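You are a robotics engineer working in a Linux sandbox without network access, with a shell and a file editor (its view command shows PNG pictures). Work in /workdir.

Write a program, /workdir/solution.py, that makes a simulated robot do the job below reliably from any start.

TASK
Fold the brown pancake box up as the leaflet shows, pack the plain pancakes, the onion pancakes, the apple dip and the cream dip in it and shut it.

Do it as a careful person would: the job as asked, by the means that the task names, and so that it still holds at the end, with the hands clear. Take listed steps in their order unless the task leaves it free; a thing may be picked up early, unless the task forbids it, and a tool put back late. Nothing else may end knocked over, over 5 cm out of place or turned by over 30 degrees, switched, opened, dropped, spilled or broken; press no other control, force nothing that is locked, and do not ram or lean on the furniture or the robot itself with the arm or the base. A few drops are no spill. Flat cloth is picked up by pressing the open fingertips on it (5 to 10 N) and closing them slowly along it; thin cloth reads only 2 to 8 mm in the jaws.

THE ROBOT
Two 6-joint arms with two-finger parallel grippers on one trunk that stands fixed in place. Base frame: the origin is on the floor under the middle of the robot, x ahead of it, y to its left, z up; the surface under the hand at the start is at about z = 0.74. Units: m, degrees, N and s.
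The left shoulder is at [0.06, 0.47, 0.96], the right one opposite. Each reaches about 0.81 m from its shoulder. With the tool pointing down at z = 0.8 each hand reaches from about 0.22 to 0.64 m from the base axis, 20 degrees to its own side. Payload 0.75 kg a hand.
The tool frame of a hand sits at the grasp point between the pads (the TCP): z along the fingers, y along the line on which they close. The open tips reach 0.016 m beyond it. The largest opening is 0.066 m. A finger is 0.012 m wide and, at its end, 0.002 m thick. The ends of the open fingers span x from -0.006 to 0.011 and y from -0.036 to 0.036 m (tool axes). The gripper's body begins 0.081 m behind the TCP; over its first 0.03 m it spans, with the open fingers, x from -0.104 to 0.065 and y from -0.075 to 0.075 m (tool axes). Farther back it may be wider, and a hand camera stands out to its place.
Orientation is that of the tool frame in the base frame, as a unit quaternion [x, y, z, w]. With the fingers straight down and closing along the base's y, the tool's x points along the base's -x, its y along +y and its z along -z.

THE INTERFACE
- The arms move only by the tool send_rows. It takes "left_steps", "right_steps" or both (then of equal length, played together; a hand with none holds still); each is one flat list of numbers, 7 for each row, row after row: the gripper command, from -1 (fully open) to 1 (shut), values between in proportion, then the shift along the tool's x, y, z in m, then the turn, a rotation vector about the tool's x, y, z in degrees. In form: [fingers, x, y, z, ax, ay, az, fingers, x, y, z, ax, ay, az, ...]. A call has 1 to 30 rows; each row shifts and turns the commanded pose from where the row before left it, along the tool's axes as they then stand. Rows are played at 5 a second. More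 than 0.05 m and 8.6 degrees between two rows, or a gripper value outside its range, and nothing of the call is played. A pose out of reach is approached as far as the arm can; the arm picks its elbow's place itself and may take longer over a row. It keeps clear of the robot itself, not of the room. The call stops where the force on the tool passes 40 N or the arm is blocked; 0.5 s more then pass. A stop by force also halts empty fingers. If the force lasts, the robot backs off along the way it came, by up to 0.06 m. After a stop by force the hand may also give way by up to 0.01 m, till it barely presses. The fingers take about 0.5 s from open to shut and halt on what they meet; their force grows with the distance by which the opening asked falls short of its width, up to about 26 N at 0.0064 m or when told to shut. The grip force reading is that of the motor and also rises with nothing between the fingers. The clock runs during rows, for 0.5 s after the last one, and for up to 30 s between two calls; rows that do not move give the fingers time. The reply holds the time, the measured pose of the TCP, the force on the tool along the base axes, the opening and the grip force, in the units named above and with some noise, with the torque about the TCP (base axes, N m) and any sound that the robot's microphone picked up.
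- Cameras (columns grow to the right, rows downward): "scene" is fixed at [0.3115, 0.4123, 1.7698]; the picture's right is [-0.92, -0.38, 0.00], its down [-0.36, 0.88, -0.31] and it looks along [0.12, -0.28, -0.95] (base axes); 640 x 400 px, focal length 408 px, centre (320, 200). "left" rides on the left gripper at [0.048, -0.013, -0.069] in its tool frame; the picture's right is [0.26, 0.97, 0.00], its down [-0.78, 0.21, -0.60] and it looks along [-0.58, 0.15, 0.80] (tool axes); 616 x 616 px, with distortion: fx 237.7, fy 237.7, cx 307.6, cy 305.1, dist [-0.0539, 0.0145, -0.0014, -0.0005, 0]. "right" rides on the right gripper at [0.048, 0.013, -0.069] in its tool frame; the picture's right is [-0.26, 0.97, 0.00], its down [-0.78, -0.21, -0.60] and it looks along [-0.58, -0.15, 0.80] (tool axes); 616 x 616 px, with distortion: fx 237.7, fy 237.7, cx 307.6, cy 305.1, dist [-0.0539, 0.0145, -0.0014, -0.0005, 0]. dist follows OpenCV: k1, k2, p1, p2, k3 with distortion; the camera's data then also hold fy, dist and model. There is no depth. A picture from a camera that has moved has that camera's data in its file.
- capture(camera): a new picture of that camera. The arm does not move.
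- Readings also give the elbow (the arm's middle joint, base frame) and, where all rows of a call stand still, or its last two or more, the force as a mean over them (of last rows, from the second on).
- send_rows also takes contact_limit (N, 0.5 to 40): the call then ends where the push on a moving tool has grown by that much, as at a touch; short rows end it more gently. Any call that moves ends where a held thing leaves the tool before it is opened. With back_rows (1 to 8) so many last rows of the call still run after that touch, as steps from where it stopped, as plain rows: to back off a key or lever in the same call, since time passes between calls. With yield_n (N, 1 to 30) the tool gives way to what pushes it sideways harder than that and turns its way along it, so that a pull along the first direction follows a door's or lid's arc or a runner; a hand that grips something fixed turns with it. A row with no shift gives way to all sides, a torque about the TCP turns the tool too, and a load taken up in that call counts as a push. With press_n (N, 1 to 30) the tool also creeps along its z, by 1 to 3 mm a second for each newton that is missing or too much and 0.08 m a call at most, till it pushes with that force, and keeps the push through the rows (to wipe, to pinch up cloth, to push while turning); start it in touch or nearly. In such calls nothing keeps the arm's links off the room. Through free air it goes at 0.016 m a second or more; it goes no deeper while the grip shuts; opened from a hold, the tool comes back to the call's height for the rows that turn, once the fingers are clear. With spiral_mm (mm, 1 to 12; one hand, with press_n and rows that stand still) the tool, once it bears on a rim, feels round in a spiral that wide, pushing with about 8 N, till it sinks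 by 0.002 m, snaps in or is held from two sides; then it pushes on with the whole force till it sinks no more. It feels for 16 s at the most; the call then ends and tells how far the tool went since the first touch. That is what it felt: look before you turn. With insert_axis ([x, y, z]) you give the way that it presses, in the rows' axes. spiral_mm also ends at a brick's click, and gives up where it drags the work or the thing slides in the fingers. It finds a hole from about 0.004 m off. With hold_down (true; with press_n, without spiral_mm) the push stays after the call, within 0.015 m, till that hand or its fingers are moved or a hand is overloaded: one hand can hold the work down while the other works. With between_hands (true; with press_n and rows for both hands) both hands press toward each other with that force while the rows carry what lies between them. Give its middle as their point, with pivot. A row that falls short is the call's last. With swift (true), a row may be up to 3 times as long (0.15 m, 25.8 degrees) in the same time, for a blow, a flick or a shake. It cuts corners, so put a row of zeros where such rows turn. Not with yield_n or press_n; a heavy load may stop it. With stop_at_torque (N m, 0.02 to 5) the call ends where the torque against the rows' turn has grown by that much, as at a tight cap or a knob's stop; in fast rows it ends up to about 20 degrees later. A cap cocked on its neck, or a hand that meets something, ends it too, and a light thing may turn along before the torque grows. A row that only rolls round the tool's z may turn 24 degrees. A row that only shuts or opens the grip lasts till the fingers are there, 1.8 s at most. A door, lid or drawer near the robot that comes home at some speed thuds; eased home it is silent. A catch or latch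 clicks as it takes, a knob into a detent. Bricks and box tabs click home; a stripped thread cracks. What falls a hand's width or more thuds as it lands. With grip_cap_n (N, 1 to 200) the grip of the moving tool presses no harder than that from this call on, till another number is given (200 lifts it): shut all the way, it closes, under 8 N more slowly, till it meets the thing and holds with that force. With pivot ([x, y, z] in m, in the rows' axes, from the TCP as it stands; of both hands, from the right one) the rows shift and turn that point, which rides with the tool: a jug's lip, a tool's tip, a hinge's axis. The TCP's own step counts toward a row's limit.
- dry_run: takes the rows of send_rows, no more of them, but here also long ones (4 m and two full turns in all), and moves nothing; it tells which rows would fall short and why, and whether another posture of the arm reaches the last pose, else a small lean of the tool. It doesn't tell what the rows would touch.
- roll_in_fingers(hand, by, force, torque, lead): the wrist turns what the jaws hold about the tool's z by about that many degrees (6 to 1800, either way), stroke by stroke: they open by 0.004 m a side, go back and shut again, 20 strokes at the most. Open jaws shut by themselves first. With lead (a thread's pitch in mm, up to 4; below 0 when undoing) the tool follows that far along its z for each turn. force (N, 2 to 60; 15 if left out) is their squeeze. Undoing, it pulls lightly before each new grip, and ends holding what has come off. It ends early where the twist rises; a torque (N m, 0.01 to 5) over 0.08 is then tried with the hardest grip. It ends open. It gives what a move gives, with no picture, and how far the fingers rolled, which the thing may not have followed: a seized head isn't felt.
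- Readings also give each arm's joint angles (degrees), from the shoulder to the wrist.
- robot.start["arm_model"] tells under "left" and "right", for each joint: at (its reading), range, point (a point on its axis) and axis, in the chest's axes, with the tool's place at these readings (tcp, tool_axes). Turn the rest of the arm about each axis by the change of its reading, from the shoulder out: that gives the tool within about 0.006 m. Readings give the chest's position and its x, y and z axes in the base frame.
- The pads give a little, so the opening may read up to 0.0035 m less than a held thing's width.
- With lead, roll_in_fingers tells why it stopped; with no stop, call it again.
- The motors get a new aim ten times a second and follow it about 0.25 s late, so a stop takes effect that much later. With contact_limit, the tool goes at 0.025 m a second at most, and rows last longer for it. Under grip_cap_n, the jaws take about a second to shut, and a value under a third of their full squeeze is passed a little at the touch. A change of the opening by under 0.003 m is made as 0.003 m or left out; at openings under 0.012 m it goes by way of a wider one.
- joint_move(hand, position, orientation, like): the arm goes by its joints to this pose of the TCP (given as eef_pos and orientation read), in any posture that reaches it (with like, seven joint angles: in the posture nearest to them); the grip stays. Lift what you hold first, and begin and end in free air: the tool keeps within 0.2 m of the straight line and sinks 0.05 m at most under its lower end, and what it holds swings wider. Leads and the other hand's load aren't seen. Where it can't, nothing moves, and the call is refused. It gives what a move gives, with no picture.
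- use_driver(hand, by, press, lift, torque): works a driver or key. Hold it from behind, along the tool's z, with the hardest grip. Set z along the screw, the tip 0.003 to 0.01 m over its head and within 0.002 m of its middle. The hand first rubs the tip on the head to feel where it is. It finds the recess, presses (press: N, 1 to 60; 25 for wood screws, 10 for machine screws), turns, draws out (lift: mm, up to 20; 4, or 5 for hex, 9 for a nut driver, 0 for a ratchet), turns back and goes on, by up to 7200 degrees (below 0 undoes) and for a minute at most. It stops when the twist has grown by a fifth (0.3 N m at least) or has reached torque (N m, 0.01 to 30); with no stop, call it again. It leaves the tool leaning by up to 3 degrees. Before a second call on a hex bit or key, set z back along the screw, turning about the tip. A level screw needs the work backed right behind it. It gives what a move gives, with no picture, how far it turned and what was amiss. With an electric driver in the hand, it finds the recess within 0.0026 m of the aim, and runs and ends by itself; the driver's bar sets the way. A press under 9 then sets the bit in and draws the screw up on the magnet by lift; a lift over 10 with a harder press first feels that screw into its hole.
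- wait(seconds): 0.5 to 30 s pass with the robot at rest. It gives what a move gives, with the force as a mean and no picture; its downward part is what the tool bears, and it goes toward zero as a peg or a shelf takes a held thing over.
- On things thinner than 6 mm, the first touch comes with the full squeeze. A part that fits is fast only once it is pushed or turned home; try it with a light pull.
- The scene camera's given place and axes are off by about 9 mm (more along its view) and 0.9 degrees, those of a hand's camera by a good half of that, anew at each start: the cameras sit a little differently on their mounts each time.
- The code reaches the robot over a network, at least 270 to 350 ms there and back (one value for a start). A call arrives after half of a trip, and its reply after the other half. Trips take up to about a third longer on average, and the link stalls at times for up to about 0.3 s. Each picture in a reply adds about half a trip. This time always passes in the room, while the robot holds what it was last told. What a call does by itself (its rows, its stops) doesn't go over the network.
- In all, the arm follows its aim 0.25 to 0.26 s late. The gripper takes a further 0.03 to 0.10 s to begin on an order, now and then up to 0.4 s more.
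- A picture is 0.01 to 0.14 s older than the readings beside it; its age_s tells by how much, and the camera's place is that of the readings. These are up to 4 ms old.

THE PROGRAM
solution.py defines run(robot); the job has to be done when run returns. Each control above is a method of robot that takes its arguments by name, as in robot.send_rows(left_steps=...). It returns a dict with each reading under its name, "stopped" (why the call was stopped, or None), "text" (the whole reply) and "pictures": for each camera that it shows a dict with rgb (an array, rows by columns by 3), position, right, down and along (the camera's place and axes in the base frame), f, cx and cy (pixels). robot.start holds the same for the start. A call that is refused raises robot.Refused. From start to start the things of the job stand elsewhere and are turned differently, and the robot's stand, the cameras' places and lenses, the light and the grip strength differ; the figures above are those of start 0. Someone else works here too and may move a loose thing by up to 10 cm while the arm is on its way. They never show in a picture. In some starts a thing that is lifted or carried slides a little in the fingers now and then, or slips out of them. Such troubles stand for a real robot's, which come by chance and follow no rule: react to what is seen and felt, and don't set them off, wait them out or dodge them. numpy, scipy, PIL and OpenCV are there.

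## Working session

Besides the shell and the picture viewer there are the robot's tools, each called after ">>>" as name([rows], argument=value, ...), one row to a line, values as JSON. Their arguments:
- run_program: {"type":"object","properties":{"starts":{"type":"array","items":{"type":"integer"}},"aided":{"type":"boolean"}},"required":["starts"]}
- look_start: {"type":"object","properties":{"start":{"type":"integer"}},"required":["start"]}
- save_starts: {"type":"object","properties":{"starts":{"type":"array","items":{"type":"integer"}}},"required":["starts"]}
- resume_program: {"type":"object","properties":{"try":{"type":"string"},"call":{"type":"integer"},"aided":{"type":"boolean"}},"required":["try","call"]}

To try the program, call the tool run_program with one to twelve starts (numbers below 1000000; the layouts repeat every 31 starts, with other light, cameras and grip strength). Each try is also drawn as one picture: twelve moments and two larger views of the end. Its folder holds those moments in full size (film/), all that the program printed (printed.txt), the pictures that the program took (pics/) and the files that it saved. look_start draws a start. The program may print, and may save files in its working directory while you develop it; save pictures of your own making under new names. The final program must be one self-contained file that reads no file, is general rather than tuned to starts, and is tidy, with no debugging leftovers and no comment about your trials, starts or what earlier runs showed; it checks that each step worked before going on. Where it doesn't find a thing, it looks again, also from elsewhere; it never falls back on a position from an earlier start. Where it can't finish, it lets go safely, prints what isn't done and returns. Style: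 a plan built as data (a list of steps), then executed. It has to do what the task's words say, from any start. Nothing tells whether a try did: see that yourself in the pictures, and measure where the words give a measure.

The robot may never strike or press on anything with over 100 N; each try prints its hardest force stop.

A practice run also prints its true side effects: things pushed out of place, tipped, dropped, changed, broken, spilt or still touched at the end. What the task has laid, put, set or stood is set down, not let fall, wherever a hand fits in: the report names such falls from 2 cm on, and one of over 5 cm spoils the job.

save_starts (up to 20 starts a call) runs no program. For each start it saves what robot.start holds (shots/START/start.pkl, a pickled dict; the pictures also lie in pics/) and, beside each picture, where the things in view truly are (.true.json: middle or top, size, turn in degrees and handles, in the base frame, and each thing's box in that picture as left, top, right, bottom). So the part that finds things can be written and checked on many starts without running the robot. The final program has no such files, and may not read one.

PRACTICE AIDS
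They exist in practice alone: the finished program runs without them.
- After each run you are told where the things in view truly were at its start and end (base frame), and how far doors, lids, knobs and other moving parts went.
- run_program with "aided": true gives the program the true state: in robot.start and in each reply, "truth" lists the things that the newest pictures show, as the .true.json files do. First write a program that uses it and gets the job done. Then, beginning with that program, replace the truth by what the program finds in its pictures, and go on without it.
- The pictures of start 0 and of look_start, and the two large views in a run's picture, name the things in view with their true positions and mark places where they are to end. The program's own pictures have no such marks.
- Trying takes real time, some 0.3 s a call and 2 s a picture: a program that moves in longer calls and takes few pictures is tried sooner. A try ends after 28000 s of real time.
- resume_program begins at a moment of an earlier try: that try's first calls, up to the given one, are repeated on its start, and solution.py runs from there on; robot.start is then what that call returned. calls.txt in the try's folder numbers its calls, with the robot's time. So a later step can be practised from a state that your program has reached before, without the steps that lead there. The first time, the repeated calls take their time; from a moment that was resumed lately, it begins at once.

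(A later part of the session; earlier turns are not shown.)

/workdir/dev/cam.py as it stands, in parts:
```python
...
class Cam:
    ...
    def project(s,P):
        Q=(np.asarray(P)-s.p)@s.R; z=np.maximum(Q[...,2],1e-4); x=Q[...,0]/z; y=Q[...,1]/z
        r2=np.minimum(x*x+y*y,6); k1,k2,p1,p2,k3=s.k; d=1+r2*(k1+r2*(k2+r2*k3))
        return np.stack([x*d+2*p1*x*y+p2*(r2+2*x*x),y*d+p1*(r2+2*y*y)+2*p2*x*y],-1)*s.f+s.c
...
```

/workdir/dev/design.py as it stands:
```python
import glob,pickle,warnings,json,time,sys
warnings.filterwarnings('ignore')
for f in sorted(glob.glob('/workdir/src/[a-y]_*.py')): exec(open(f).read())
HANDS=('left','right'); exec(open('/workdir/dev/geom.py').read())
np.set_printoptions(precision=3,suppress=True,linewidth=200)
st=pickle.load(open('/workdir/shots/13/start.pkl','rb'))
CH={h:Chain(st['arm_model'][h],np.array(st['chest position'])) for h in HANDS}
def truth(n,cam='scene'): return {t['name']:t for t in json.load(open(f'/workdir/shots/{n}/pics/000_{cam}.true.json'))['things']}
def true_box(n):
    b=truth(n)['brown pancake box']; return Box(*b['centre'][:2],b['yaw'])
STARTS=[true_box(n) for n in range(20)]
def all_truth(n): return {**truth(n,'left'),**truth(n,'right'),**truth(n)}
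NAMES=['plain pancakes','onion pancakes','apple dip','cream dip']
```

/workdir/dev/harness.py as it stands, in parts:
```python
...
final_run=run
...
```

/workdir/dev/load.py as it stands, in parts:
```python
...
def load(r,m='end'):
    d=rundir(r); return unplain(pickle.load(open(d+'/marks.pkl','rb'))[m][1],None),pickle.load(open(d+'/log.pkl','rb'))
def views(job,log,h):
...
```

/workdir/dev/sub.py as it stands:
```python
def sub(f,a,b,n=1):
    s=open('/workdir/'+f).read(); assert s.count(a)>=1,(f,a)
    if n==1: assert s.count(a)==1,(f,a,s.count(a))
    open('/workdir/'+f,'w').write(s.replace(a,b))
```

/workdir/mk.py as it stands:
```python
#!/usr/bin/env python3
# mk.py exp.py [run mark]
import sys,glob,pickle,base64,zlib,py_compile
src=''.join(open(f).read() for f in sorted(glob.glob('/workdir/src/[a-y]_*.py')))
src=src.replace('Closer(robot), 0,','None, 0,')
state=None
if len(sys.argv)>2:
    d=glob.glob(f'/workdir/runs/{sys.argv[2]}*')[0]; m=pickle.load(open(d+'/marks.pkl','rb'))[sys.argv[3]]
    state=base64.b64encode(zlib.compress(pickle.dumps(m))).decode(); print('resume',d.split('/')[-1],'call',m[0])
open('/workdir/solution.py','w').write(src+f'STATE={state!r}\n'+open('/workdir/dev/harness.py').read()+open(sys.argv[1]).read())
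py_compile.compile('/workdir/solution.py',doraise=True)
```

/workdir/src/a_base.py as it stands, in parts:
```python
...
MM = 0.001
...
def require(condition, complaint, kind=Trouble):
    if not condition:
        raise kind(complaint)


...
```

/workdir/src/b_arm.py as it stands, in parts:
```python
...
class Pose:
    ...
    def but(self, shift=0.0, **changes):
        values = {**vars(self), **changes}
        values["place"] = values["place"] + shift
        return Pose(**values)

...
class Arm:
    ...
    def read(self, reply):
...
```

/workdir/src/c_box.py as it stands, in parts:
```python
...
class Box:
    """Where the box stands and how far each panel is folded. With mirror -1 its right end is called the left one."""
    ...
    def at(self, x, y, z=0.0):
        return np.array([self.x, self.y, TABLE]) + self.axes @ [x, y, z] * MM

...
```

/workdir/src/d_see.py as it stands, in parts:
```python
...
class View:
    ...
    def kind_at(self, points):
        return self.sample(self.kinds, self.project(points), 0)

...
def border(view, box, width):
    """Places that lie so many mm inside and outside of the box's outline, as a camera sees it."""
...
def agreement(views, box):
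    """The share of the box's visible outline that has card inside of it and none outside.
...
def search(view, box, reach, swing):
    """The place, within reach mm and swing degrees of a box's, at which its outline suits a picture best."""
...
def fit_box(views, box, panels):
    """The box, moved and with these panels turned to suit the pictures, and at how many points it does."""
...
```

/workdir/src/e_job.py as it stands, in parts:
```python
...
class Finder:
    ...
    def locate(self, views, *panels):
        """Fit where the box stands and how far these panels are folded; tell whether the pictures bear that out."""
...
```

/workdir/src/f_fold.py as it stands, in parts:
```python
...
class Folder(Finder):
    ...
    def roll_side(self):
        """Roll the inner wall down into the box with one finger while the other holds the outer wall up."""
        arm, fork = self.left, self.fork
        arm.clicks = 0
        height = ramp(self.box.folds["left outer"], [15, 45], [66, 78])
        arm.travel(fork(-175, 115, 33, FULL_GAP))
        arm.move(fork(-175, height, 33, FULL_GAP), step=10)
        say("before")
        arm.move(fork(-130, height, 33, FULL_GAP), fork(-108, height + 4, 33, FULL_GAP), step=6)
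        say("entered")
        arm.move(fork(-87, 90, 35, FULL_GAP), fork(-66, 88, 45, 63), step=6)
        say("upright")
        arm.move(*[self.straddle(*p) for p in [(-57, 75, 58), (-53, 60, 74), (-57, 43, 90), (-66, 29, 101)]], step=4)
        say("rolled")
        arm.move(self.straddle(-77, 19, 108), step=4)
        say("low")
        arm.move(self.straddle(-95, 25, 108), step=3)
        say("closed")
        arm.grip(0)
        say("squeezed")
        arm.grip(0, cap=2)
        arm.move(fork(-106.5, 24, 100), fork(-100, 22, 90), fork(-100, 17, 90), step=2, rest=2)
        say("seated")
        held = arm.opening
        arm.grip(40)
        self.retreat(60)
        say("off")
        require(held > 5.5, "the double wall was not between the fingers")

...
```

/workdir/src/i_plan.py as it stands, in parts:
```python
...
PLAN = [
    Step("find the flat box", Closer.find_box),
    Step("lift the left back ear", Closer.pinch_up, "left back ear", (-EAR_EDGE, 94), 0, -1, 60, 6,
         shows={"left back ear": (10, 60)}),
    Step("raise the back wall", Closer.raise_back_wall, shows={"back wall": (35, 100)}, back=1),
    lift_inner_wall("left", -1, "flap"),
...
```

```bash
cd /workdir; python3 - <<'E'
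exec(open('/workdir/dev/sub.py').read())
sub('src/f_fold.py','require(held > 5.5, "the double wall was not between the fingers")','require(5.5 < held < 14, "the double wall was not between the fingers")')
E
grep -h "seated" runs/0[6-7]*/printed.txt | sed 's/.*op\([0-9.]*\).*/\1/' | tr '\n' ' '; echo
./mk.py ex/roll.py 075_start28 20
```

```text
8.6 9.2 9.5 8.7 9.9 9.9 8.7 8.4 8.7 9.3 9.3 8.9 9.6 9.3 8.6 8.8 9.2 9.0 9.3 9.7 9.4 9.7 8.5 2.6 9.4 23.1 
resume 075_start28 call 294
```

>>> resume_program(try="075_start28", call=294, aided=true)

```text
start 28: the program ran to its end; ended at 912 s after 44 calls; force stops 0; side effects: cake box left roll is still touched; picture: runs/080_start28/film.png
truly, at the start (base frame, m): brown pancake box middle [0.346, 0.234, 0.741], turned -75.0 degrees; plain pancakes middle [0.484, -0.118, 0.757], turned -116.0 degrees; brown pancake box inside top [0.35, 0.235, 0.743], turned -75.0 degrees; onion pancakes middle [0.362, -0.15, 0.757], turned -116.0 degrees; apple dip middle [0.448, -0.192, 0.757], turned -116.0 degrees; cream dip middle [0.398, -0.076, 0.757], turned -116.0 degrees; brown pancake box right outer wall middle [0.381, 0.104, 0.741], turned to 0.0 degrees (shut 90.0, open 0.0); brown pancake box back wall middle [0.443, 0.261, 0.741], turned to -0.0 degrees (shut 90.0, open 0.0); brown pancake box right back ear middle [0.476, 0.134, 0.741], turned to 0.0 degrees (shut 90.0, open 0.0); brown pancake box front wall middle [0.249, 0.208, 0.741], turned to 0.0 degrees (shut 90.0, open 0.0); brown pancake box right wall top middle [0.39, 0.07, 0.741], turned to 0.0 degrees (shut 90.0, open 0.0); brown pancake box right front ear middle [0.284, 0.082, 0.741], turned to -0.0 degrees (shut 90.0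, open 0.0); brown pancake box right inner wall middle [0.399, 0.037, 0.741], turned to 0.0 degrees (shut 90.0, open 0.0); brown pancake box left outer wall middle [0.311, 0.365, 0.741], turned to 0.0 degrees (shut 90.0, open 0.0); brown pancake box lid middle [0.539, 0.286, 0.741], turned to 0.0 degrees (shut 90.0, open 0.0); brown pancake box left back ear middle [0.408, 0.387, 0.741], turned to 0.0 degrees (shut 90.0, open 0.0)
truly, at the end (base frame, m): brown pancake box middle [0.401, 0.187, 0.741], turned 96.0 degrees; plain pancakes middle [0.484, -0.118, 0.757], turned -116.0 degrees; brown pancake box inside top [0.397, 0.186, 0.743], turned 96.0 degrees; onion pancakes middle [0.362, -0.15, 0.757], turned -116.0 degrees; apple dip middle [0.448, -0.192, 0.757], turned -116.0 degrees; cream dip middle [0.398, -0.076, 0.757], turned -116.0 degrees; brown pancake box left wall top middle [0.411, 0.087, 0.804], turned to 94.9 degrees (shut 90.0, open 0.0); brown pancake box left inner wall middle [0.41, 0.09, 0.773], turned to 85.1 degrees (shut 90.0, open 0.0); brown pancake box left outer wall middle [0.411, 0.084, 0.773], turned to 89.8 degrees (shut 90.0, open 0.0); brown pancake box left front ear middle [0.449, 0.091, 0.772], turned to 89.6 degrees (shut 90.0, open 0.0); brown pancake box left back ear middle [0.373, 0.083, 0.772], turned to 89.6 degrees (shut 90.0, open 0.0); brown pancake box left lid wing middle [0.343, 0.065, 0.874], turned to 1.0 degrees (shut 90.0, open 0.0); brown pancake box front wall middle [0.469, 0.194, 0.773], turned to 89.4 degrees (shut 90.0, open 0.0); brown pancake box back wall middle [0.332, 0.18, 0.773], turned to 89.4 degrees (shut 90.0, open 0.0); brown pancake box lid middle [0.331, 0.18, 0.872], turned to 0.4 degrees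 (shut 90.0, open 0.0); brown pancake box right wall top middle [0.39, 0.286, 0.804], turned to 90.6 degrees (shut 90.0, open 0.0)
truly, parts that move: brown pancake box right outer wall turns from 90 (shut) to 0 (open) degrees: 0 at the start, -2.5 to 90.4 on the way, 89.6 at the end; brown pancake box back wall turns from 90 (shut) to 0 (open) degrees: -0 at the start, -0.2 to 153.7 on the way, 89.4 at the end; brown pancake box right back ear turns from 90 (shut) to 0 (open) degrees: 0 at the start, -28.4 to 160.4 on the way, 89.6 at the end; brown pancake box front wall turns from 90 (shut) to 0 (open) degrees: 0 at the start, 0 to 151.3 on the way, 89.4 at the end; brown pancake box right wall top turns from 90 (shut) to 0 (open) degrees: 0 at the start, -0.3 to 94.2 on the way, 90.6 at the end; brown pancake box right front ear turns from 90 (shut) to 0 (open) degrees: -0 at the start, -37.6 to 166.1 on the way, 89.6 at the end; brown pancake box right inner wall turns from 90 (shut) to 0 (open) degrees: 0 at the start, 0 to 111.2 on the way, 88.7 at the end; brown pancake box left outer wall turns from 90 (shut) to 0 (open) degrees: 0 at the start, -0.3 to 90.4 on the way, 89.8 at the end
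wt=95 riw=43 row=90 rwt=47
#313 press l(-58,-19,73) e(2.1,0.6,0.5) F(-4,2,24) op0.0 | d(-2,-1,-0) bw~89 fw~89 liw=85 low=90 lwt=95 riw=33 row=90 rwt=80
#314 press l(-57,-19,67) e(1.1,0.6,-0.1) F(-3,-4,11) op0.0 | d(-2,-1,-0) bw~89 fw~89 liw=85 low=90 lwt=95 riw=33 row=90 rwt=87
#315 press l(-57,-20,61) e(-0.7,0.4,-0.6) F(-3,-6,10) op0.0 | d(-2,-1,-0) bw~89 fw~89 liw=85 low=90 lwt=95 riw=33 row=90 rwt=94
#315 ironed l(-57,-20,61) e(-0.7,0.4,-0.6) F(-3,-6,10) op0.0 | d(-2,-1,-0) bw~89 fw~89 liw=85 low=90 lwt=95 riw=33 row=90 rwt=94
#316 off l(-165,-18,89) e(-0.4,2.0,-0.9) F(-0,-3,-8) op0.0 | d(-2,-1,-0) bw~89 fw~89 liw=85 low=90 lwt=95 riw=33 row=50 rwt=51
== 24 roll the right inner wall down #316 t=862 d(-2,-1,-0) bw~89 fw~89 liw=85 low=90 lwt=95 riw=33 row=50 rwt=51
#318 before l(-176,-19,79) e(-1.3,1.0,0.8) F(0,7,5) op65.8 | d(-2,-1,-0) bw~89 fw~89 liw=85 low=90 lwt=95 riw=33 row=50 rwt=51
#319 entered l(-110,-19,83) e(-2.4,1.3,0.7) F(-1,-7,-7) op65.8 | d(-2,-1,-0) bw~89 fw~89 liw=85 low=90 lwt=95 riw=33 row=59 rwt=51
#320 upright l(-70,-19,86) e(-3.7,1.0,-1.5) F(-1,-1,-8) op63.2 | d(-2,-1,-0) bw~89 fw~89 liw=85 low=90 lwt=95 riw=33 row=79 rwt=51
#321 rolled l(-67,-20,31) e(-0.5,0.4,1.9) F(-6,8,4) op44.7 | d(-2,-1,-0) bw~89 fw~89 liw=85 low=90 lwt=95 riw=52 row=88 rwt=88
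#322 low l(-74,-19,21) e(2.6,1.1,2.2) F(-2,3,2) op41.3 | d(-2,-1,-0) bw~89 fw~89 liw=85 low=90 lwt=95 riw=59 row=89 rwt=94
#323 closed l(-90,-19,27) e(4.7,0.8,1.7) F(9,-10,-6) op21.8 | d(-2,-1,-0) bw~89 fw~89 liw=85 low=90 lwt=95 riw=99 row=90 rwt=72
#324 squeezed l(-93,-19,28) e(2.0,0.5,3.1) F(5,-6,-1) op14.6 | d(-2,-1,-0) bw~89 fw~89 liw=85 low=90 lwt=95 riw=111 row=90 rwt=69
#326 STOP stopped in row 5 (left hand): the held thing left the tool; the commanded pose is now the measured one
#328 NOTE heard: click, click
#328 seated l(-101,-20,16) e(-1.0,0.1,-0.9) F(3,-7,8) op8.7 | d(-2,-1,1) bw~89 fw~89 liw=85 low=90 lwt=95 riw=99 row=90 rwt=81
#330 off l(-99,-29,111) e(0.9,1.7,-3.9) F(0,-1,-8) op39.8 | d(-2,-1,1) bw~89 fw~89 liw=85 low=90 lwt=95 riw=99 row=90 rwt=81
== 25 press the right tabs home #330 t=896 d(-2,-1,1) bw~89 fw~89 liw=85 low=90 lwt=95 riw=99 row=90 rwt=81
#335 press l(-97,-15,65) e(0.6,-0.5,0.6) F(-2,2,22) op43.3 | d(-2,-1,1) bw~89 fw~89 liw=85 low=90 lwt=95 riw=89 row=90 rwt=90
#336 press l(-97,-16,64) e(0.6,-0.6,0.5) F(-0,-1,28) op43.5 | d(-2,-1,1) bw~89 fw~89 liw=85 low=90 lwt=95 riw=89 row=90 rwt=91
== end  #338 t=912 d(-2,-1,1) bw=89 fw=89 liw=85 low=90 lwt=95 rwt=91
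```

```bash
cd /workdir; cat > ex/retry.py <<'E'
HIDE+=['ear']
def main(j):
    del PLAN[26:]
    final_run(j.robot)
E
grep -n "def let_go" -A22 src/*.py; grep -n "loose_walls" -B1 -A5 src/c_box.py; ./mk.py ex/retry.py 079_start28 25
```

```text
src/h_lid.py:128:    def let_go(self):
src/h_lid.py-129-        """Put back a tub that is held, ease off, open the fingers and take both hands away."""
src/h_lid.py-130-        carried, self.carried, self.seen = self.carried, None, False
src/h_lid.py-131-        with suppress(Trouble):
src/h_lid.py-132-            if carried and carried[0].opening > 40:
src/h_lid.py-133-                self.put(*carried)
src/h_lid.py-134-        for arm in sorted((self.left, self.right), key=lambda arm: arm is self.holder):
src/h_lid.py-135-            if np.linalg.norm(arm.point() - REST[arm.name].place) < 20 * MM:
src/h_lid.py-136-                continue
src/h_lid.py-137-            with suppress(Trouble):
src/h_lid.py-138-                if arm is self.holder:
src/h_lid.py-139-                    self.unhold()
src/h_lid.py-140-                else:
src/h_lid.py-141-                    arm.move(arm.goal.but(push=(0, 0, 0)))
src/h_lid.py-142-                    arm.grip(min(arm.opening + 24, FULL_GAP))
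src/h_lid.py-143-                    arm.move(arm.goal.backed(80), step=10)
src/h_lid.py-144-            over_the_lid = [arm.goal.aloft(OVERHEAD), REST["left"].aloft(OVERHEAD)] if arm is self.left else []
src/h_lid.py-145-            for pose in [*over_the_lid, REST[arm.name]]:
src/h_lid.py-146-                with suppress(Trouble):
src/h_lid.py-147-                    arm.travel(pose)
60-    @property
61:    def loose_walls(self):
62-        """The long walls that have been raised, so long as no end wall holds them."""
63-        held = any(self.folds[side + " outer"] > 80 for side in SIDES)
64-        return [wall for wall in ("front wall", "back wall") if self.folds[wall] > 10 and not held]
65-
66-    @property
resume 079_start28 call 330
```

>>> resume_program(try="079_start28", call=330, aided=true)

```text
start 28: the program ran to its end; ended at 1010 s after 54 calls; force stops 0; side effects: cake box left roll is still touched; picture: runs/081_start28/film.png
truly, at the start (base frame, m): brown pancake box middle [0.346, 0.234, 0.741], turned -75.0 degrees; plain pancakes middle [0.484, -0.118, 0.757], turned -116.0 degrees; brown pancake box inside top [0.35, 0.235, 0.743], turned -75.0 degrees; onion pancakes middle [0.362, -0.15, 0.757], turned -116.0 degrees; apple dip middle [0.448, -0.192, 0.757], turned -116.0 degrees; cream dip middle [0.398, -0.076, 0.757], turned -116.0 degrees; brown pancake box right outer wall middle [0.381, 0.104, 0.741], turned to 0.0 degrees (shut 90.0, open 0.0); brown pancake box back wall middle [0.443, 0.261, 0.741], turned to -0.0 degrees (shut 90.0, open 0.0); brown pancake box right back ear middle [0.476, 0.134, 0.741], turned to 0.0 degrees (shut 90.0, open 0.0); brown pancake box front wall middle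 [0.249, 0.208, 0.741], turned to 0.0 degrees (shut 90.0, open 0.0); brown pancake box right wall top middle [0.39, 0.07, 0.741], turned to 0.0 degrees (shut 90.0, open 0.0); brown pancake box right front ear middle [0.284, 0.082, 0.741], turned to -0.0 degrees (shut 90.0, open 0.0); brown pancake box right inner wall middle [0.399, 0.037, 0.741], turned to 0.0 degrees (shut 90.0, open 0.0); brown pancake box left outer wall middle [0.311, 0.365, 0.741], turned to 0.0 degrees (shut 90.0, open 0.0); brown pancake box lid middle [0.539, 0.286, 0.741], turned to 0.0 degrees (shut 90.0, open 0.0); brown pancake box left back ear middle [0.408, 0.387, 0.741], turned to 0.0 degrees (shut 90.0, open 0.0)
truly, at the end (base frame, m): brown pancake box middle [0.412, 0.18, 0.742], turned 93.0 degrees; plain pancakes middle [0.484, -0.118, 0.757], turned -116.0 degrees; brown pancake box inside top [0.408, 0.18, 0.743], turned 93.0 degrees; onion pancakes middle [0.362, -0.15, 0.757], turned -116.0 degrees; apple dip middle [0.448, -0.192, 0.757], turned -116.0 degrees; cream dip middle [0.398, -0.076, 0.757], turned -116.0 degrees; brown pancake box left wall top middle [0.417, 0.08, 0.804], turned to 94.9 degrees (shut 90.0, open 0.0); brown pancake box left inner wall middle [0.417, 0.084, 0.773], turned to 84.8 degrees (shut 90.0, open 0.0); brown pancake box left outer wall middle [0.418, 0.077, 0.773], turned to 89.6 degrees (shut 90.0, open 0.0); brown pancake box left back ear middle [0.38, 0.078, 0.772], turned to 89.6 degrees (shut 90.0, open 0.0); brown pancake box left lid wing middle [0.349, 0.061, 0.874], turned to 1.0 degrees (shut 90.0, open 0.0); brown pancake box front wall middle [0.48, 0.184, 0.773], turned to 90.6 degrees (shut 90.0, open 0.0); brown pancake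 box back wall middle [0.343, 0.176, 0.773], turned to 90.2 degrees (shut 90.0, open 0.0); brown pancake box lid middle [0.342, 0.176, 0.872], turned to -1.3 degrees (shut 90.0, open 0.0); brown pancake box right wall top middle [0.406, 0.28, 0.804], turned to 91.1 degrees (shut 90.0, open 0.0); brown pancake box right lid wing middle [0.334, 0.292, 0.874], turned to -1.4 degrees (shut 90.0, open 0.0)
truly, parts that move: brown pancake box right outer wall turns from 90 (shut) to 0 (open) degrees: 0 at the start, 0 to 90.4 on the way, 89.6 at the end; brown pancake box back wall turns from 90 (shut) to 0 (open) degrees: -0 at the start, -0 to 90.2 on the way, 90.2 at the end; brown pancake box right back ear turns from 90 (shut) to 0 (open) degrees: 0 at the start, 0 to 91.9 on the way, 89.6 at the end; brown pancake box front wall turns from 90 (shut) to 0 (open) degrees: 0 at the start, 0 to 91.2 on the way, 90.6 at the end; brown pancake box right wall top turns from 90 (shut) to 0 (open) degrees: 0 at the start, -0.2 to 120.3 on the way, 91.1 at the end; brown pancake box right front ear turns from 90 (shut) to 0 (open) degrees: -0 at the start, -0 to 92 on the way, 89.6 at the end; brown pancake box right inner wall turns from 90 (shut) to 0 (open) degrees: 0 at the start, 0 to 110.1 on the way, 88.2 at the end; brown pancake box left outer wall turns from 90 (shut) to 0 (open) degrees: 0 at the start, 0 to 90.4 on the way, 89.6 at the end
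 not press the right tabs home: the tabs did not click.
  fit [-3.1  1.2 -0.3] 270 agree 0.72 left outer 31 left inner 42 lid 1
scan left inner 99
  fit [ 0.  -0.1  0. ] 268 agree 0.77 left outer 29 left inner 103 lid 1
#359 looked l(-385,85,220) e(1.3,-0.6,0.2) F(1,-1,4) op66.0 | d(-1,6,-0) bw~90 fw~91 lwt=94 riw=24 row=21 rwt=71
== 22' stand the long walls upright for the right end #359 t=949 d(-1,6,-0) bw~90 fw~91 lwt=94 riw=24 row=21 rwt=71
#362 hold r(86,-16,60) e(0.2,0.0,-3.2) F(-0,0,27) op59.8 | d(-1,6,-0) bw=90 fw=91 liw=85 low=90 lwt=94
== 23' raise the right outer wall #362 t=961 d(-1,6,-0) bw=90 fw=91 liw=85 low=90 lwt=94
== 24' roll the right inner wall down #362 t=961 d(-1,6,-0) bw=90 fw=91 liw=85 low=90 lwt=94
#364 before l(-174,-19,72) e(0.8,0.7,-0.1) F(1,7,6) op66.0 | d(-1,6,-0) bw~90 fw~91 liw=85 low=90 lwt=94 riw=24 row=21 rwt=71
#365 entered l(-109,-21,74) e(-1.3,-0.7,-2.0) F(-1,-7,-6) op66.0 | d(-1,6,-0) bw~90 fw~91 liw=85 low=90 lwt=94 riw=28 row=36 rwt=83
#366 upright l(-71,-22,85) e(-4.9,-1.6,-3.5) F(-3,-0,-7) op63.2 | d(-1,6,-0) bw~90 fw~91 liw=85 low=90 lwt=94 riw=25 row=76 rwt=71
#367 rolled l(-65,-20,30) e(0.7,-0.1,1.2) F(-6,9,3) op45.1 | d(-1,6,-0) bw~90 fw=91 liw=85 low=90 lwt=94 riw=40 row=89 rwt=98
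#368 low l(-75,-20,21) e(2.3,0.3,2.2) F(-6,8,4) op41.1 | d(-1,6,-0) bw~90 fw=91 liw=85 low=90 lwt=94 riw=55 row=89 rwt=98
#369 closed l(-88,-20,26) e(6.9,0.2,1.5) F(11,-12,-5) op25.7 | d(-1,6,-0) bw~90 fw~91 liw=85 low=90 lwt=94 riw=86 row=90 rwt=80
#370 squeezed l(-93,-20,27) e(2.0,-0.3,2.3) F(-1,2,-2) op15.0 | d(-0,6,-0) bw~90 fw~91 liw=85 low=90 lwt=94 riw=110 row=90 rwt=70
#371 NOTE heard: click, click
#372 STOP stopped in row 5 (left hand): the held thing left the tool; the commanded pose is now the measured one
#374 seated l(-101,-20,17) e(-1.0,-0.2,-0.3) F(0,-0,6) op9.5 | d(-0,6,-0) bw~90 fw~91 liw=85 low=90 lwt=95 riw=100 row=90 rwt=81
#376 off l(-102,-30,112) e(-1.9,0.1,-2.5) F(1,-1,-8) op40.5 | d(-0,6,-0) bw~90 fw~91 liw=85 low=90 lwt=95 riw=98 row=90 rwt=81
== 25' press the right tabs home #376 t=993 d(-0,6,-0) bw~90 fw~91 liw=85 low=90 lwt=95 riw=98 row=90 rwt=81
#381 press l(-98,-16,65) e(-0.2,-0.6,0.6) F(-0,-1,24) op44.4 | d(-0,6,-0) bw~90 fw~91 liw=85 low=90 lwt=95 riw=88 row=90 rwt=91
#382 press l(-98,-16,65) e(-0.3,-0.8,0.5) F(-0,-0,28) op44.4 | d(-0,6,-0) bw~90 fw~91 liw=85 low=90 lwt=95 riw=88 row=90 rwt=91
The box is folded, packed and shut.
== end  #384 t=1010 d(-0,6,-0) bw=90 fw=91 liw=85 low=90 lwt=95 rwt=91
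```

```bash
cd /workdir; cut -c1-190 runs/081_start28/printed.txt | head -30; ls runs/081_start28/pics
```

```text
== 25 press the right tabs home #330 t=892 d(7,9,-2) bw~89 fw~91 liw=85 low=90 lwt=94 riw=24
#335 press l(-101,-12,57) e(-2.8,2.6,-7.4) F(1,-4,9) op43.9 | d(7,9,-2) bw~89 fw~91 liw=85 low=90 lwt=94 riw=24 row=22 rwt=71
#336 press l(-102,-13,56) e(-4.4,1.9,-8.4) F(-3,2,12) op43.5 | d(7,9,-2) bw~91 fw~91 liw=85 low=90 lwt=94 riw=24 row=22 rwt=71
#337 press l(-103,-14,55) e(-4.7,1.4,-8.8) F(-2,0,13) op43.5 | d(7,9,-2) bw~91 fw~91 liw=85 low=90 lwt=94 riw=24 row=22 rwt=71
#338 press l(-103,-14,55) e(-4.9,0.9,-9.3) F(2,-4,18) op43.7 | d(7,9,-2) bw~91 fw~91 liw=85 low=90 lwt=94 riw=24 row=22 rwt=71
#339 press l(-103,-14,55) e(-4.6,1.0,-9.4) F(-1,0,20) op43.5 | d(7,9,-2) bw~91 fw~91 liw=85 low=90 lwt=94 riw=24 row=22 rwt=71
#340 press l(-103,-14,55) e(-4.9,0.9,-9.4) F(1,-5,22) op43.5 | d(7,9,-2) bw~91 fw~91 liw=85 low=90 lwt=94 riw=24 row=21 rwt=71
Could not press the right tabs home: the tabs did not click.
  fit [-3.1  1.2 -0.3] 270 agree 0.72 left outer 31 left inner 42 lid 1
scan left inner 99
  fit [ 0.  -0.1  0. ] 268 agree 0.77 left outer 29 left inner 103 lid 1
#359 looked l(-385,85,220) e(1.3,-0.6,0.2) F(1,-1,4) op66.0 | d(-1,6,-0) bw~90 fw~91 lwt=94 riw=24 row=21 rwt=71
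== 22' stand the long walls upright for the right end #359 t=949 d(-1,6,-0) bw~90 fw~91 lwt=94 riw=24 row=21 rwt=71
#362 hold r(86,-16,60) e(0.2,0.0,-3.2) F(-0,0,27) op59.8 | d(-1,6,-0) bw=90 fw=91 liw=85 low=90 lwt=94
== 23' raise the right outer wall #362 t=961 d(-1,6,-0) bw=90 fw=91 liw=85 low=90 lwt=94
== 24' roll the right inner wall down #362 t=961 d(-1,6,-0) bw=90 fw=91 liw=85 low=90 lwt=94
#364 before l(-174,-19,72) e(0.8,0.7,-0.1) F(1,7,6) op66.0 | d(-1,6,-0) bw~90 fw~91 liw=85 low=90 lwt=94 riw=24 row=21 rwt=71
#365 entered l(-109,-21,74) e(-1.3,-0.7,-2.0) F(-1,-7,-6) op66.0 | d(-1,6,-0) bw~90 fw~91 liw=85 low=90 lwt=94 riw=28 row=36 rwt=83
#366 upright l(-71,-22,85) e(-4.9,-1.6,-3.5) F(-3,-0,-7) op63.2 | d(-1,6,-0) bw~90 fw~91 liw=85 low=90 lwt=94 riw=25 row=76 rwt=71
#367 rolled l(-65,-20,30) e(0.7,-0.1,1.2) F(-6,9,3) op45.1 | d(-1,6,-0) bw~90 fw=91 liw=85 low=90 lwt=94 riw=40 row=89 rwt=98
#368 low l(-75,-20,21) e(2.3,0.3,2.2) F(-6,8,4) op41.1 | d(-1,6,-0) bw~90 fw=91 liw=85 low=90 lwt=94 riw=55 row=89 rwt=98
#369 closed l(-88,-20,26) e(6.9,0.2,1.5) F(11,-12,-5) op25.7 | d(-1,6,-0) bw~90 fw~91 liw=85 low=90 lwt=94 riw=86 row=90 rwt=80
#370 squeezed l(-93,-20,27) e(2.0,-0.3,2.3) F(-1,2,-2) op15.0 | d(-0,6,-0) bw~90 fw~91 liw=85 low=90 lwt=94 riw=110 row=90 rwt=70
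#371 NOTE heard: click, click
#372 STOP stopped in row 5 (left hand): the held thing left the tool; the commanded pose is now the measured one
#374 seated l(-101,-20,17) e(-1.0,-0.2,-0.3) F(0,-0,6) op9.5 | d(-0,6,-0) bw~90 fw~91 liw=85 low=90 lwt=95 riw=100 row=90 rwt=81
#376 off l(-102,-30,112) e(-1.9,0.1,-2.5) F(1,-1,-8) op40.5 | d(-0,6,-0) bw~90 fw~91 liw=85 low=90 lwt=95 riw=98 row=90 rwt=81
== 25' press the right tabs home #376 t=993 d(-0,6,-0) bw~90 fw~91 liw=85 low=90 lwt=95 riw=98 row=90 rwt=81
#381 press l(-98,-16,65) e(-0.2,-0.6,0.6) F(-0,-1,24) op44.4 | d(-0,6,-0) bw~90 fw~91 liw=85 low=90 lwt=95 riw=88 row=90 rwt=91
#382 press l(-98,-16,65) e(-0.3,-0.8,0.5) F(-0,-0,28) op44.4 | d(-0,6,-0) bw~90 fw~91 liw=85 low=90 lwt=95 riw=88 row=90 rwt=91
412_left.json
412_left.png
414_left.json
414_left.png
```

```bash
cd /workdir; cat dev/load.py; cat dev/ov.py; sed -n 1,100p src/c_box.py
```

```text
exec(open('/workdir/dev/design.py').read())
STATE=None; exec(open('/workdir/dev/harness.py').read()); np.set_printoptions(precision=3)
def rundir(r): return glob.glob(f'/workdir/runs/{r}*')[0]
def load(r,m='end'):
    d=rundir(r); return unplain(pickle.load(open(d+'/marks.pkl','rb'))[m][1],None),pickle.load(open(d+'/log.pkl','rb'))
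def views(job,log,h):
    out=[]; a=getattr(job,h)
    for i,(n,kw,r) in enumerate(log):
        if h+'_eef_pos' in r: a.read(r); last=r
        if n=='capture' and kw['camera']==h:
            class R_:
                def capture(camera): return r
            a.robot=R_; v=a.look(); v.raw=r['pictures'][h]['rgb']; v.opening=a.opening; v.truth=last.get('truth'); v.call=i; out.append(v)
    return out
# ov.py run mark call... : silhouettes with the verdict of agreement()
exec(open('/workdir/dev/load.py').read())
run,mk=sys.argv[1:3]; job,log=load(run,mk); base=min(m[0] for m in pickle.load(open(rundir(run)+'/marks.pkl','rb')).values()); box=job.box; ims=[]
for v in views(job,log,'left'):
    if str(v.call+base) in sys.argv[3:]:
        im=cv2.resize(np.clip(v.rgb,0,255).astype(np.uint8)[...,::-1].copy(),None,fx=1.3,fy=1.3); a,b=border(v,box,4)
        for p,i,o in zip(v.project((a+b)/2),v.kind_at(a),v.kind_at(b)):
            c=(200,200,200) if abs(i*o)<=.5 else (0,255,0) if i>.5 and o<-.5 else (0,0,255) if i<0 else (255,0,255)
            cv2.circle(im,tuple(np.round(p*1.3).astype(int)),2,c,-1)
        ims.append(im); print(v.call+base,agreement([v],box))
cv2.imwrite('/tmp/ov.png',np.hstack(ims))
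# ---------------------------------------------------------------- the box

# Box axes: x along the long side, y toward the lid, z up; mm, from the middle of the floor, on the table.
CARD = 3.0
WALL_CREASE, EAR_CREASE, SIDE_CREASE, RIM_CREASE, INNER_CREASE = 69.0, 100.0, 103.3, 166.3, 173.2
LID_CREASE, WING_CREASE, TUCK_CREASE = 131.7, 92.5, 266.3
WALL_EDGE, EAR_EDGE, TUCK_EDGE = 131.0, 165.2, 324.0
SIDES = {"left": -1, "right": 1}


def both_sides(half):
    return half + [(-x, y) for x, y in reversed(half)]


def blank_panels():
    """Each panel's parent, the way from its crease to its far edge, its crease's distance and its flat outline."""
    panels = {
        "floor": (None, None, 0, both_sides([(SIDE_CREASE, -69), (SIDE_CREASE, 69)])),
        "front wall": ("floor", (0, -1), WALL_CREASE,
                       both_sides([(2, -121), (8, -124.5), (11, -131), (100, -131), (100, -69)])),
        "back wall": ("floor", (0, 1), WALL_CREASE, both_sides([(100, 69), (100, LID_CREASE)])),
        "lid": ("back wall", (0, 1), LID_CREASE, both_sides([(92.5, LID_CREASE), (92.5, TUCK_CREASE)])),
        "tuck": ("lid", (0, 1), TUCK_CREASE,
                 both_sides([(88.3, TUCK_CREASE), (88.3, 304), (83.5, 315.5), (75, 322), (65, TUCK_EDGE)])),
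    }
    ear = [(100, 71), (162, 71), (165.2, 75), (165.2, 114), (140.5, 126.6), (100, 129.7)]
    inner = [(173.2, 66), (235, 63), (235, 50), (237.7, 47), (237.7, 25), (235, 22)]
    wing = [(92.5, 133), (99, 134.8), (111, 141), (122, 150.5), (134, 167), (146.8, 190), (146.8, 241.3), (92.5, 260.5)]
    for side, s in SIDES.items():
        for name, parent, crease, outline in [
            ("front ear", "front wall", EAR_CREASE, [(x, -y) for x, y in ear]),
            ("back ear", "back wall", EAR_CREASE, ear),
            ("outer", "floor", SIDE_CREASE, [(103.3, -69), (166.3, -69), (166.3, 69), (103.3, 69)]),
            ("rim", side + " outer", RIM_CREASE, [(166.3, -66), (173.2, -66), (173.2, 66), (166.3, 66)]),
            ("inner", side + " rim", INNER_CREASE, inner + [(x, -y) for x, y in reversed(inner)]),
            ("wing", "lid", WING_CREASE, wing),
        ]:
            panels[f"{side} {name}"] = (parent, (s, 0), crease, [(s * x, y) for x, y in outline])
    return panels


PANELS = blank_panels()


class Box:
    """Where the box stands and how far each panel is folded. With mirror -1 its right end is called the left one."""

    def __init__(self, x, y, yaw, folds=None, mirror=1):
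        self.x, self.y, self.yaw, self.mirror = x, y, yaw, mirror
        self.folds = dict(folds or dict.fromkeys(PANELS, 0.0))

    def but(self, folds=(), **changes):
        return Box(**{**vars(self), **changes, "folds": {**self.folds, **dict(folds)}})

    def mirrored(self):
        other = {"left": "right", "right": "left"}
        folds = {" ".join(other.get(word, word) for word in name.split()): fold for name, fold in self.folds.items()}
        return self.but(folds, mirror=-self.mirror)

    @property
    def loose_walls(self):
        """The long walls that have been raised, so long as no end wall holds them."""
        held = any(self.folds[side + " outer"] > 80 for side in SIDES)
        return [wall for wall in ("front wall", "back wall") if self.folds[wall] > 10 and not held]

    @property
    def axes(self):
        return turn(UP, self.yaw) * [self.mirror, 1, 1]

    def at(self, x, y, z=0.0):
        return np.array([self.x, self.y, TABLE]) + self.axes @ [x, y, z] * MM

    def shifted(self, x, y):
        return self.but(x=self.at(x, y)[0], y=self.at(x, y)[1])

    def local(self, point):
        return (np.asarray(point) - self.at(0, 0)) @ self.axes / MM

    def pointing(self, *angles, **more):
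        return self.axes @ pointing(*angles, **more)

    def placing(self, name):
        """The turn and shift that take a panel's flat coordinates, in m, to the base frame."""
        parent, outward, crease, _ = PANELS[name]
        if parent is None:
            return self.axes, self.at(0, 0)
        R, t = self.placing(parent)
        hinge = np.array([*np.multiply(outward, crease), CARD / 2]) * MM
        fold = turn(np.cross([*outward, 0], UP), self.folds[name])
        return R @ fold, t + R @ (hinge - fold @ hinge)

    def on(self, name, x, y, z=CARD / 2):
        R, t = self.placing(name)
        return R @ [x, y, z] * MM + t

    def carry(self, name, pose):
        """A pose given in a panel's flat coordinates, as it lies with the panel folded."""
        R, t = self.placing(name)
        return pose.but(place=R @ pose.place + t, axes=R @ pose.axes)
```

```bash
cd /workdir; cat > dev/t_lost.py <<'E'
exec(open('/workdir/dev/load.py').read())
job,log=load('081','25'); vs=views(job,log,'left'); print([v.call for v in vs])
t=[x for x in vs[0].truth if x['name']=='brown pancake box'][0]; print(t['centre'],t['yaw'])
b0=job.box; print({k:round(v) for k,v in b0.folds.items() if v})
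def err(b): return (np.array([*t['centre'][:2],0])-b.at(0,0))@b.axes/MM, b.yaw-t['yaw']
for panels in (["left outer","left inner","lid"],["left outer","left rim","left inner","lid"]):
    job.box=search(vs[0],b0,130,48)[0]; print('search',err(job.box))
    print(job.locate(vs,*panels),err(job.box),{k:round(job.box.folds[k]) for k in panels})
tb=Box(*t['centre'][:2],t['yaw'],b0.folds,b0.mirror).but({"left outer":21,"left rim":71,"left inner":24})
print('true',agreement(vs,tb),[agreement([v],tb) for v in vs])
b,m=fit_box(vs,tb,["left outer","left rim","left inner","lid"]); print(err(b))
ims=[]
for v in vs:
    im=cv2.resize(np.clip(v.rgb,0,255).astype(np.uint8)[...,::-1].copy(),None,fx=1.3,fy=1.3); a,c=border(v,b,4)
    for p,i,o in zip(v.project((a+c)/2),v.kind_at(a),v.kind_at(c)):
        col=(200,200,200) if abs(i*o)<=.5 else (0,255,0) if i>.5 and o<-.5 else (0,0,255) if i<0 else (255,0,255)
        cv2.circle(im,tuple(np.round(p*1.3).astype(int)),2,col,-1)
    ims.append(im)
cv2.imwrite('/tmp/ov.png',np.hstack(ims))
E
python3 dev/t_lost.py
```

```text
[26, 28]
[0.412, 0.181, 0.741] 93.0
{'front wall': 90, 'back wall': 90, 'left front ear': 88, 'left back ear': 89, 'left outer': 50, 'left rim': 42, 'left inner': 33, 'right front ear': 90, 'right back ear': 90, 'right outer': 90, 'right rim': 90, 'right inner': 90}
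search (array([  -3.026,   -2.579, -740.   ]), np.float64(-359.5980250777559))
  fit [-3.1  1.2 -0.3] 270 agree 0.72 left outer 31 left inner 42 lid 1
scan left inner 99
  fit [ 0.  -0.1  0. ] 268 agree 0.77 left outer 29 left inner 103 lid 1
True (array([  -1.78 ,   -5.572, -740.   ]), np.float64(-359.8509799421592)) {'left outer': 29, 'left inner': 103, 'lid': 1}
search (array([  -3.026,   -2.579, -740.   ]), np.float64(-359.5980250777559))
  fit [-3.1  1.3 -0.3] 261 agree 0.73 left outer 31 left rim 43 left inner 41 lid 1
True (array([  -1.583,   -5.578, -740.   ]), np.float64(-359.85762417964474)) {'left outer': 31, 'left rim': 43, 'left inner': 41, 'lid': 1}
true 0.66721044045677 [np.float64(0.5298245614035088), np.float64(0.7865853658536586)]
  fit [-5.5 -1.8  0.2] 254 agree 0.75 left outer 21 left rim 73 left inner 23 lid 1
(array([  -1.486,   -5.579, -740.   ]), np.float64(0.1643208401710865))
```

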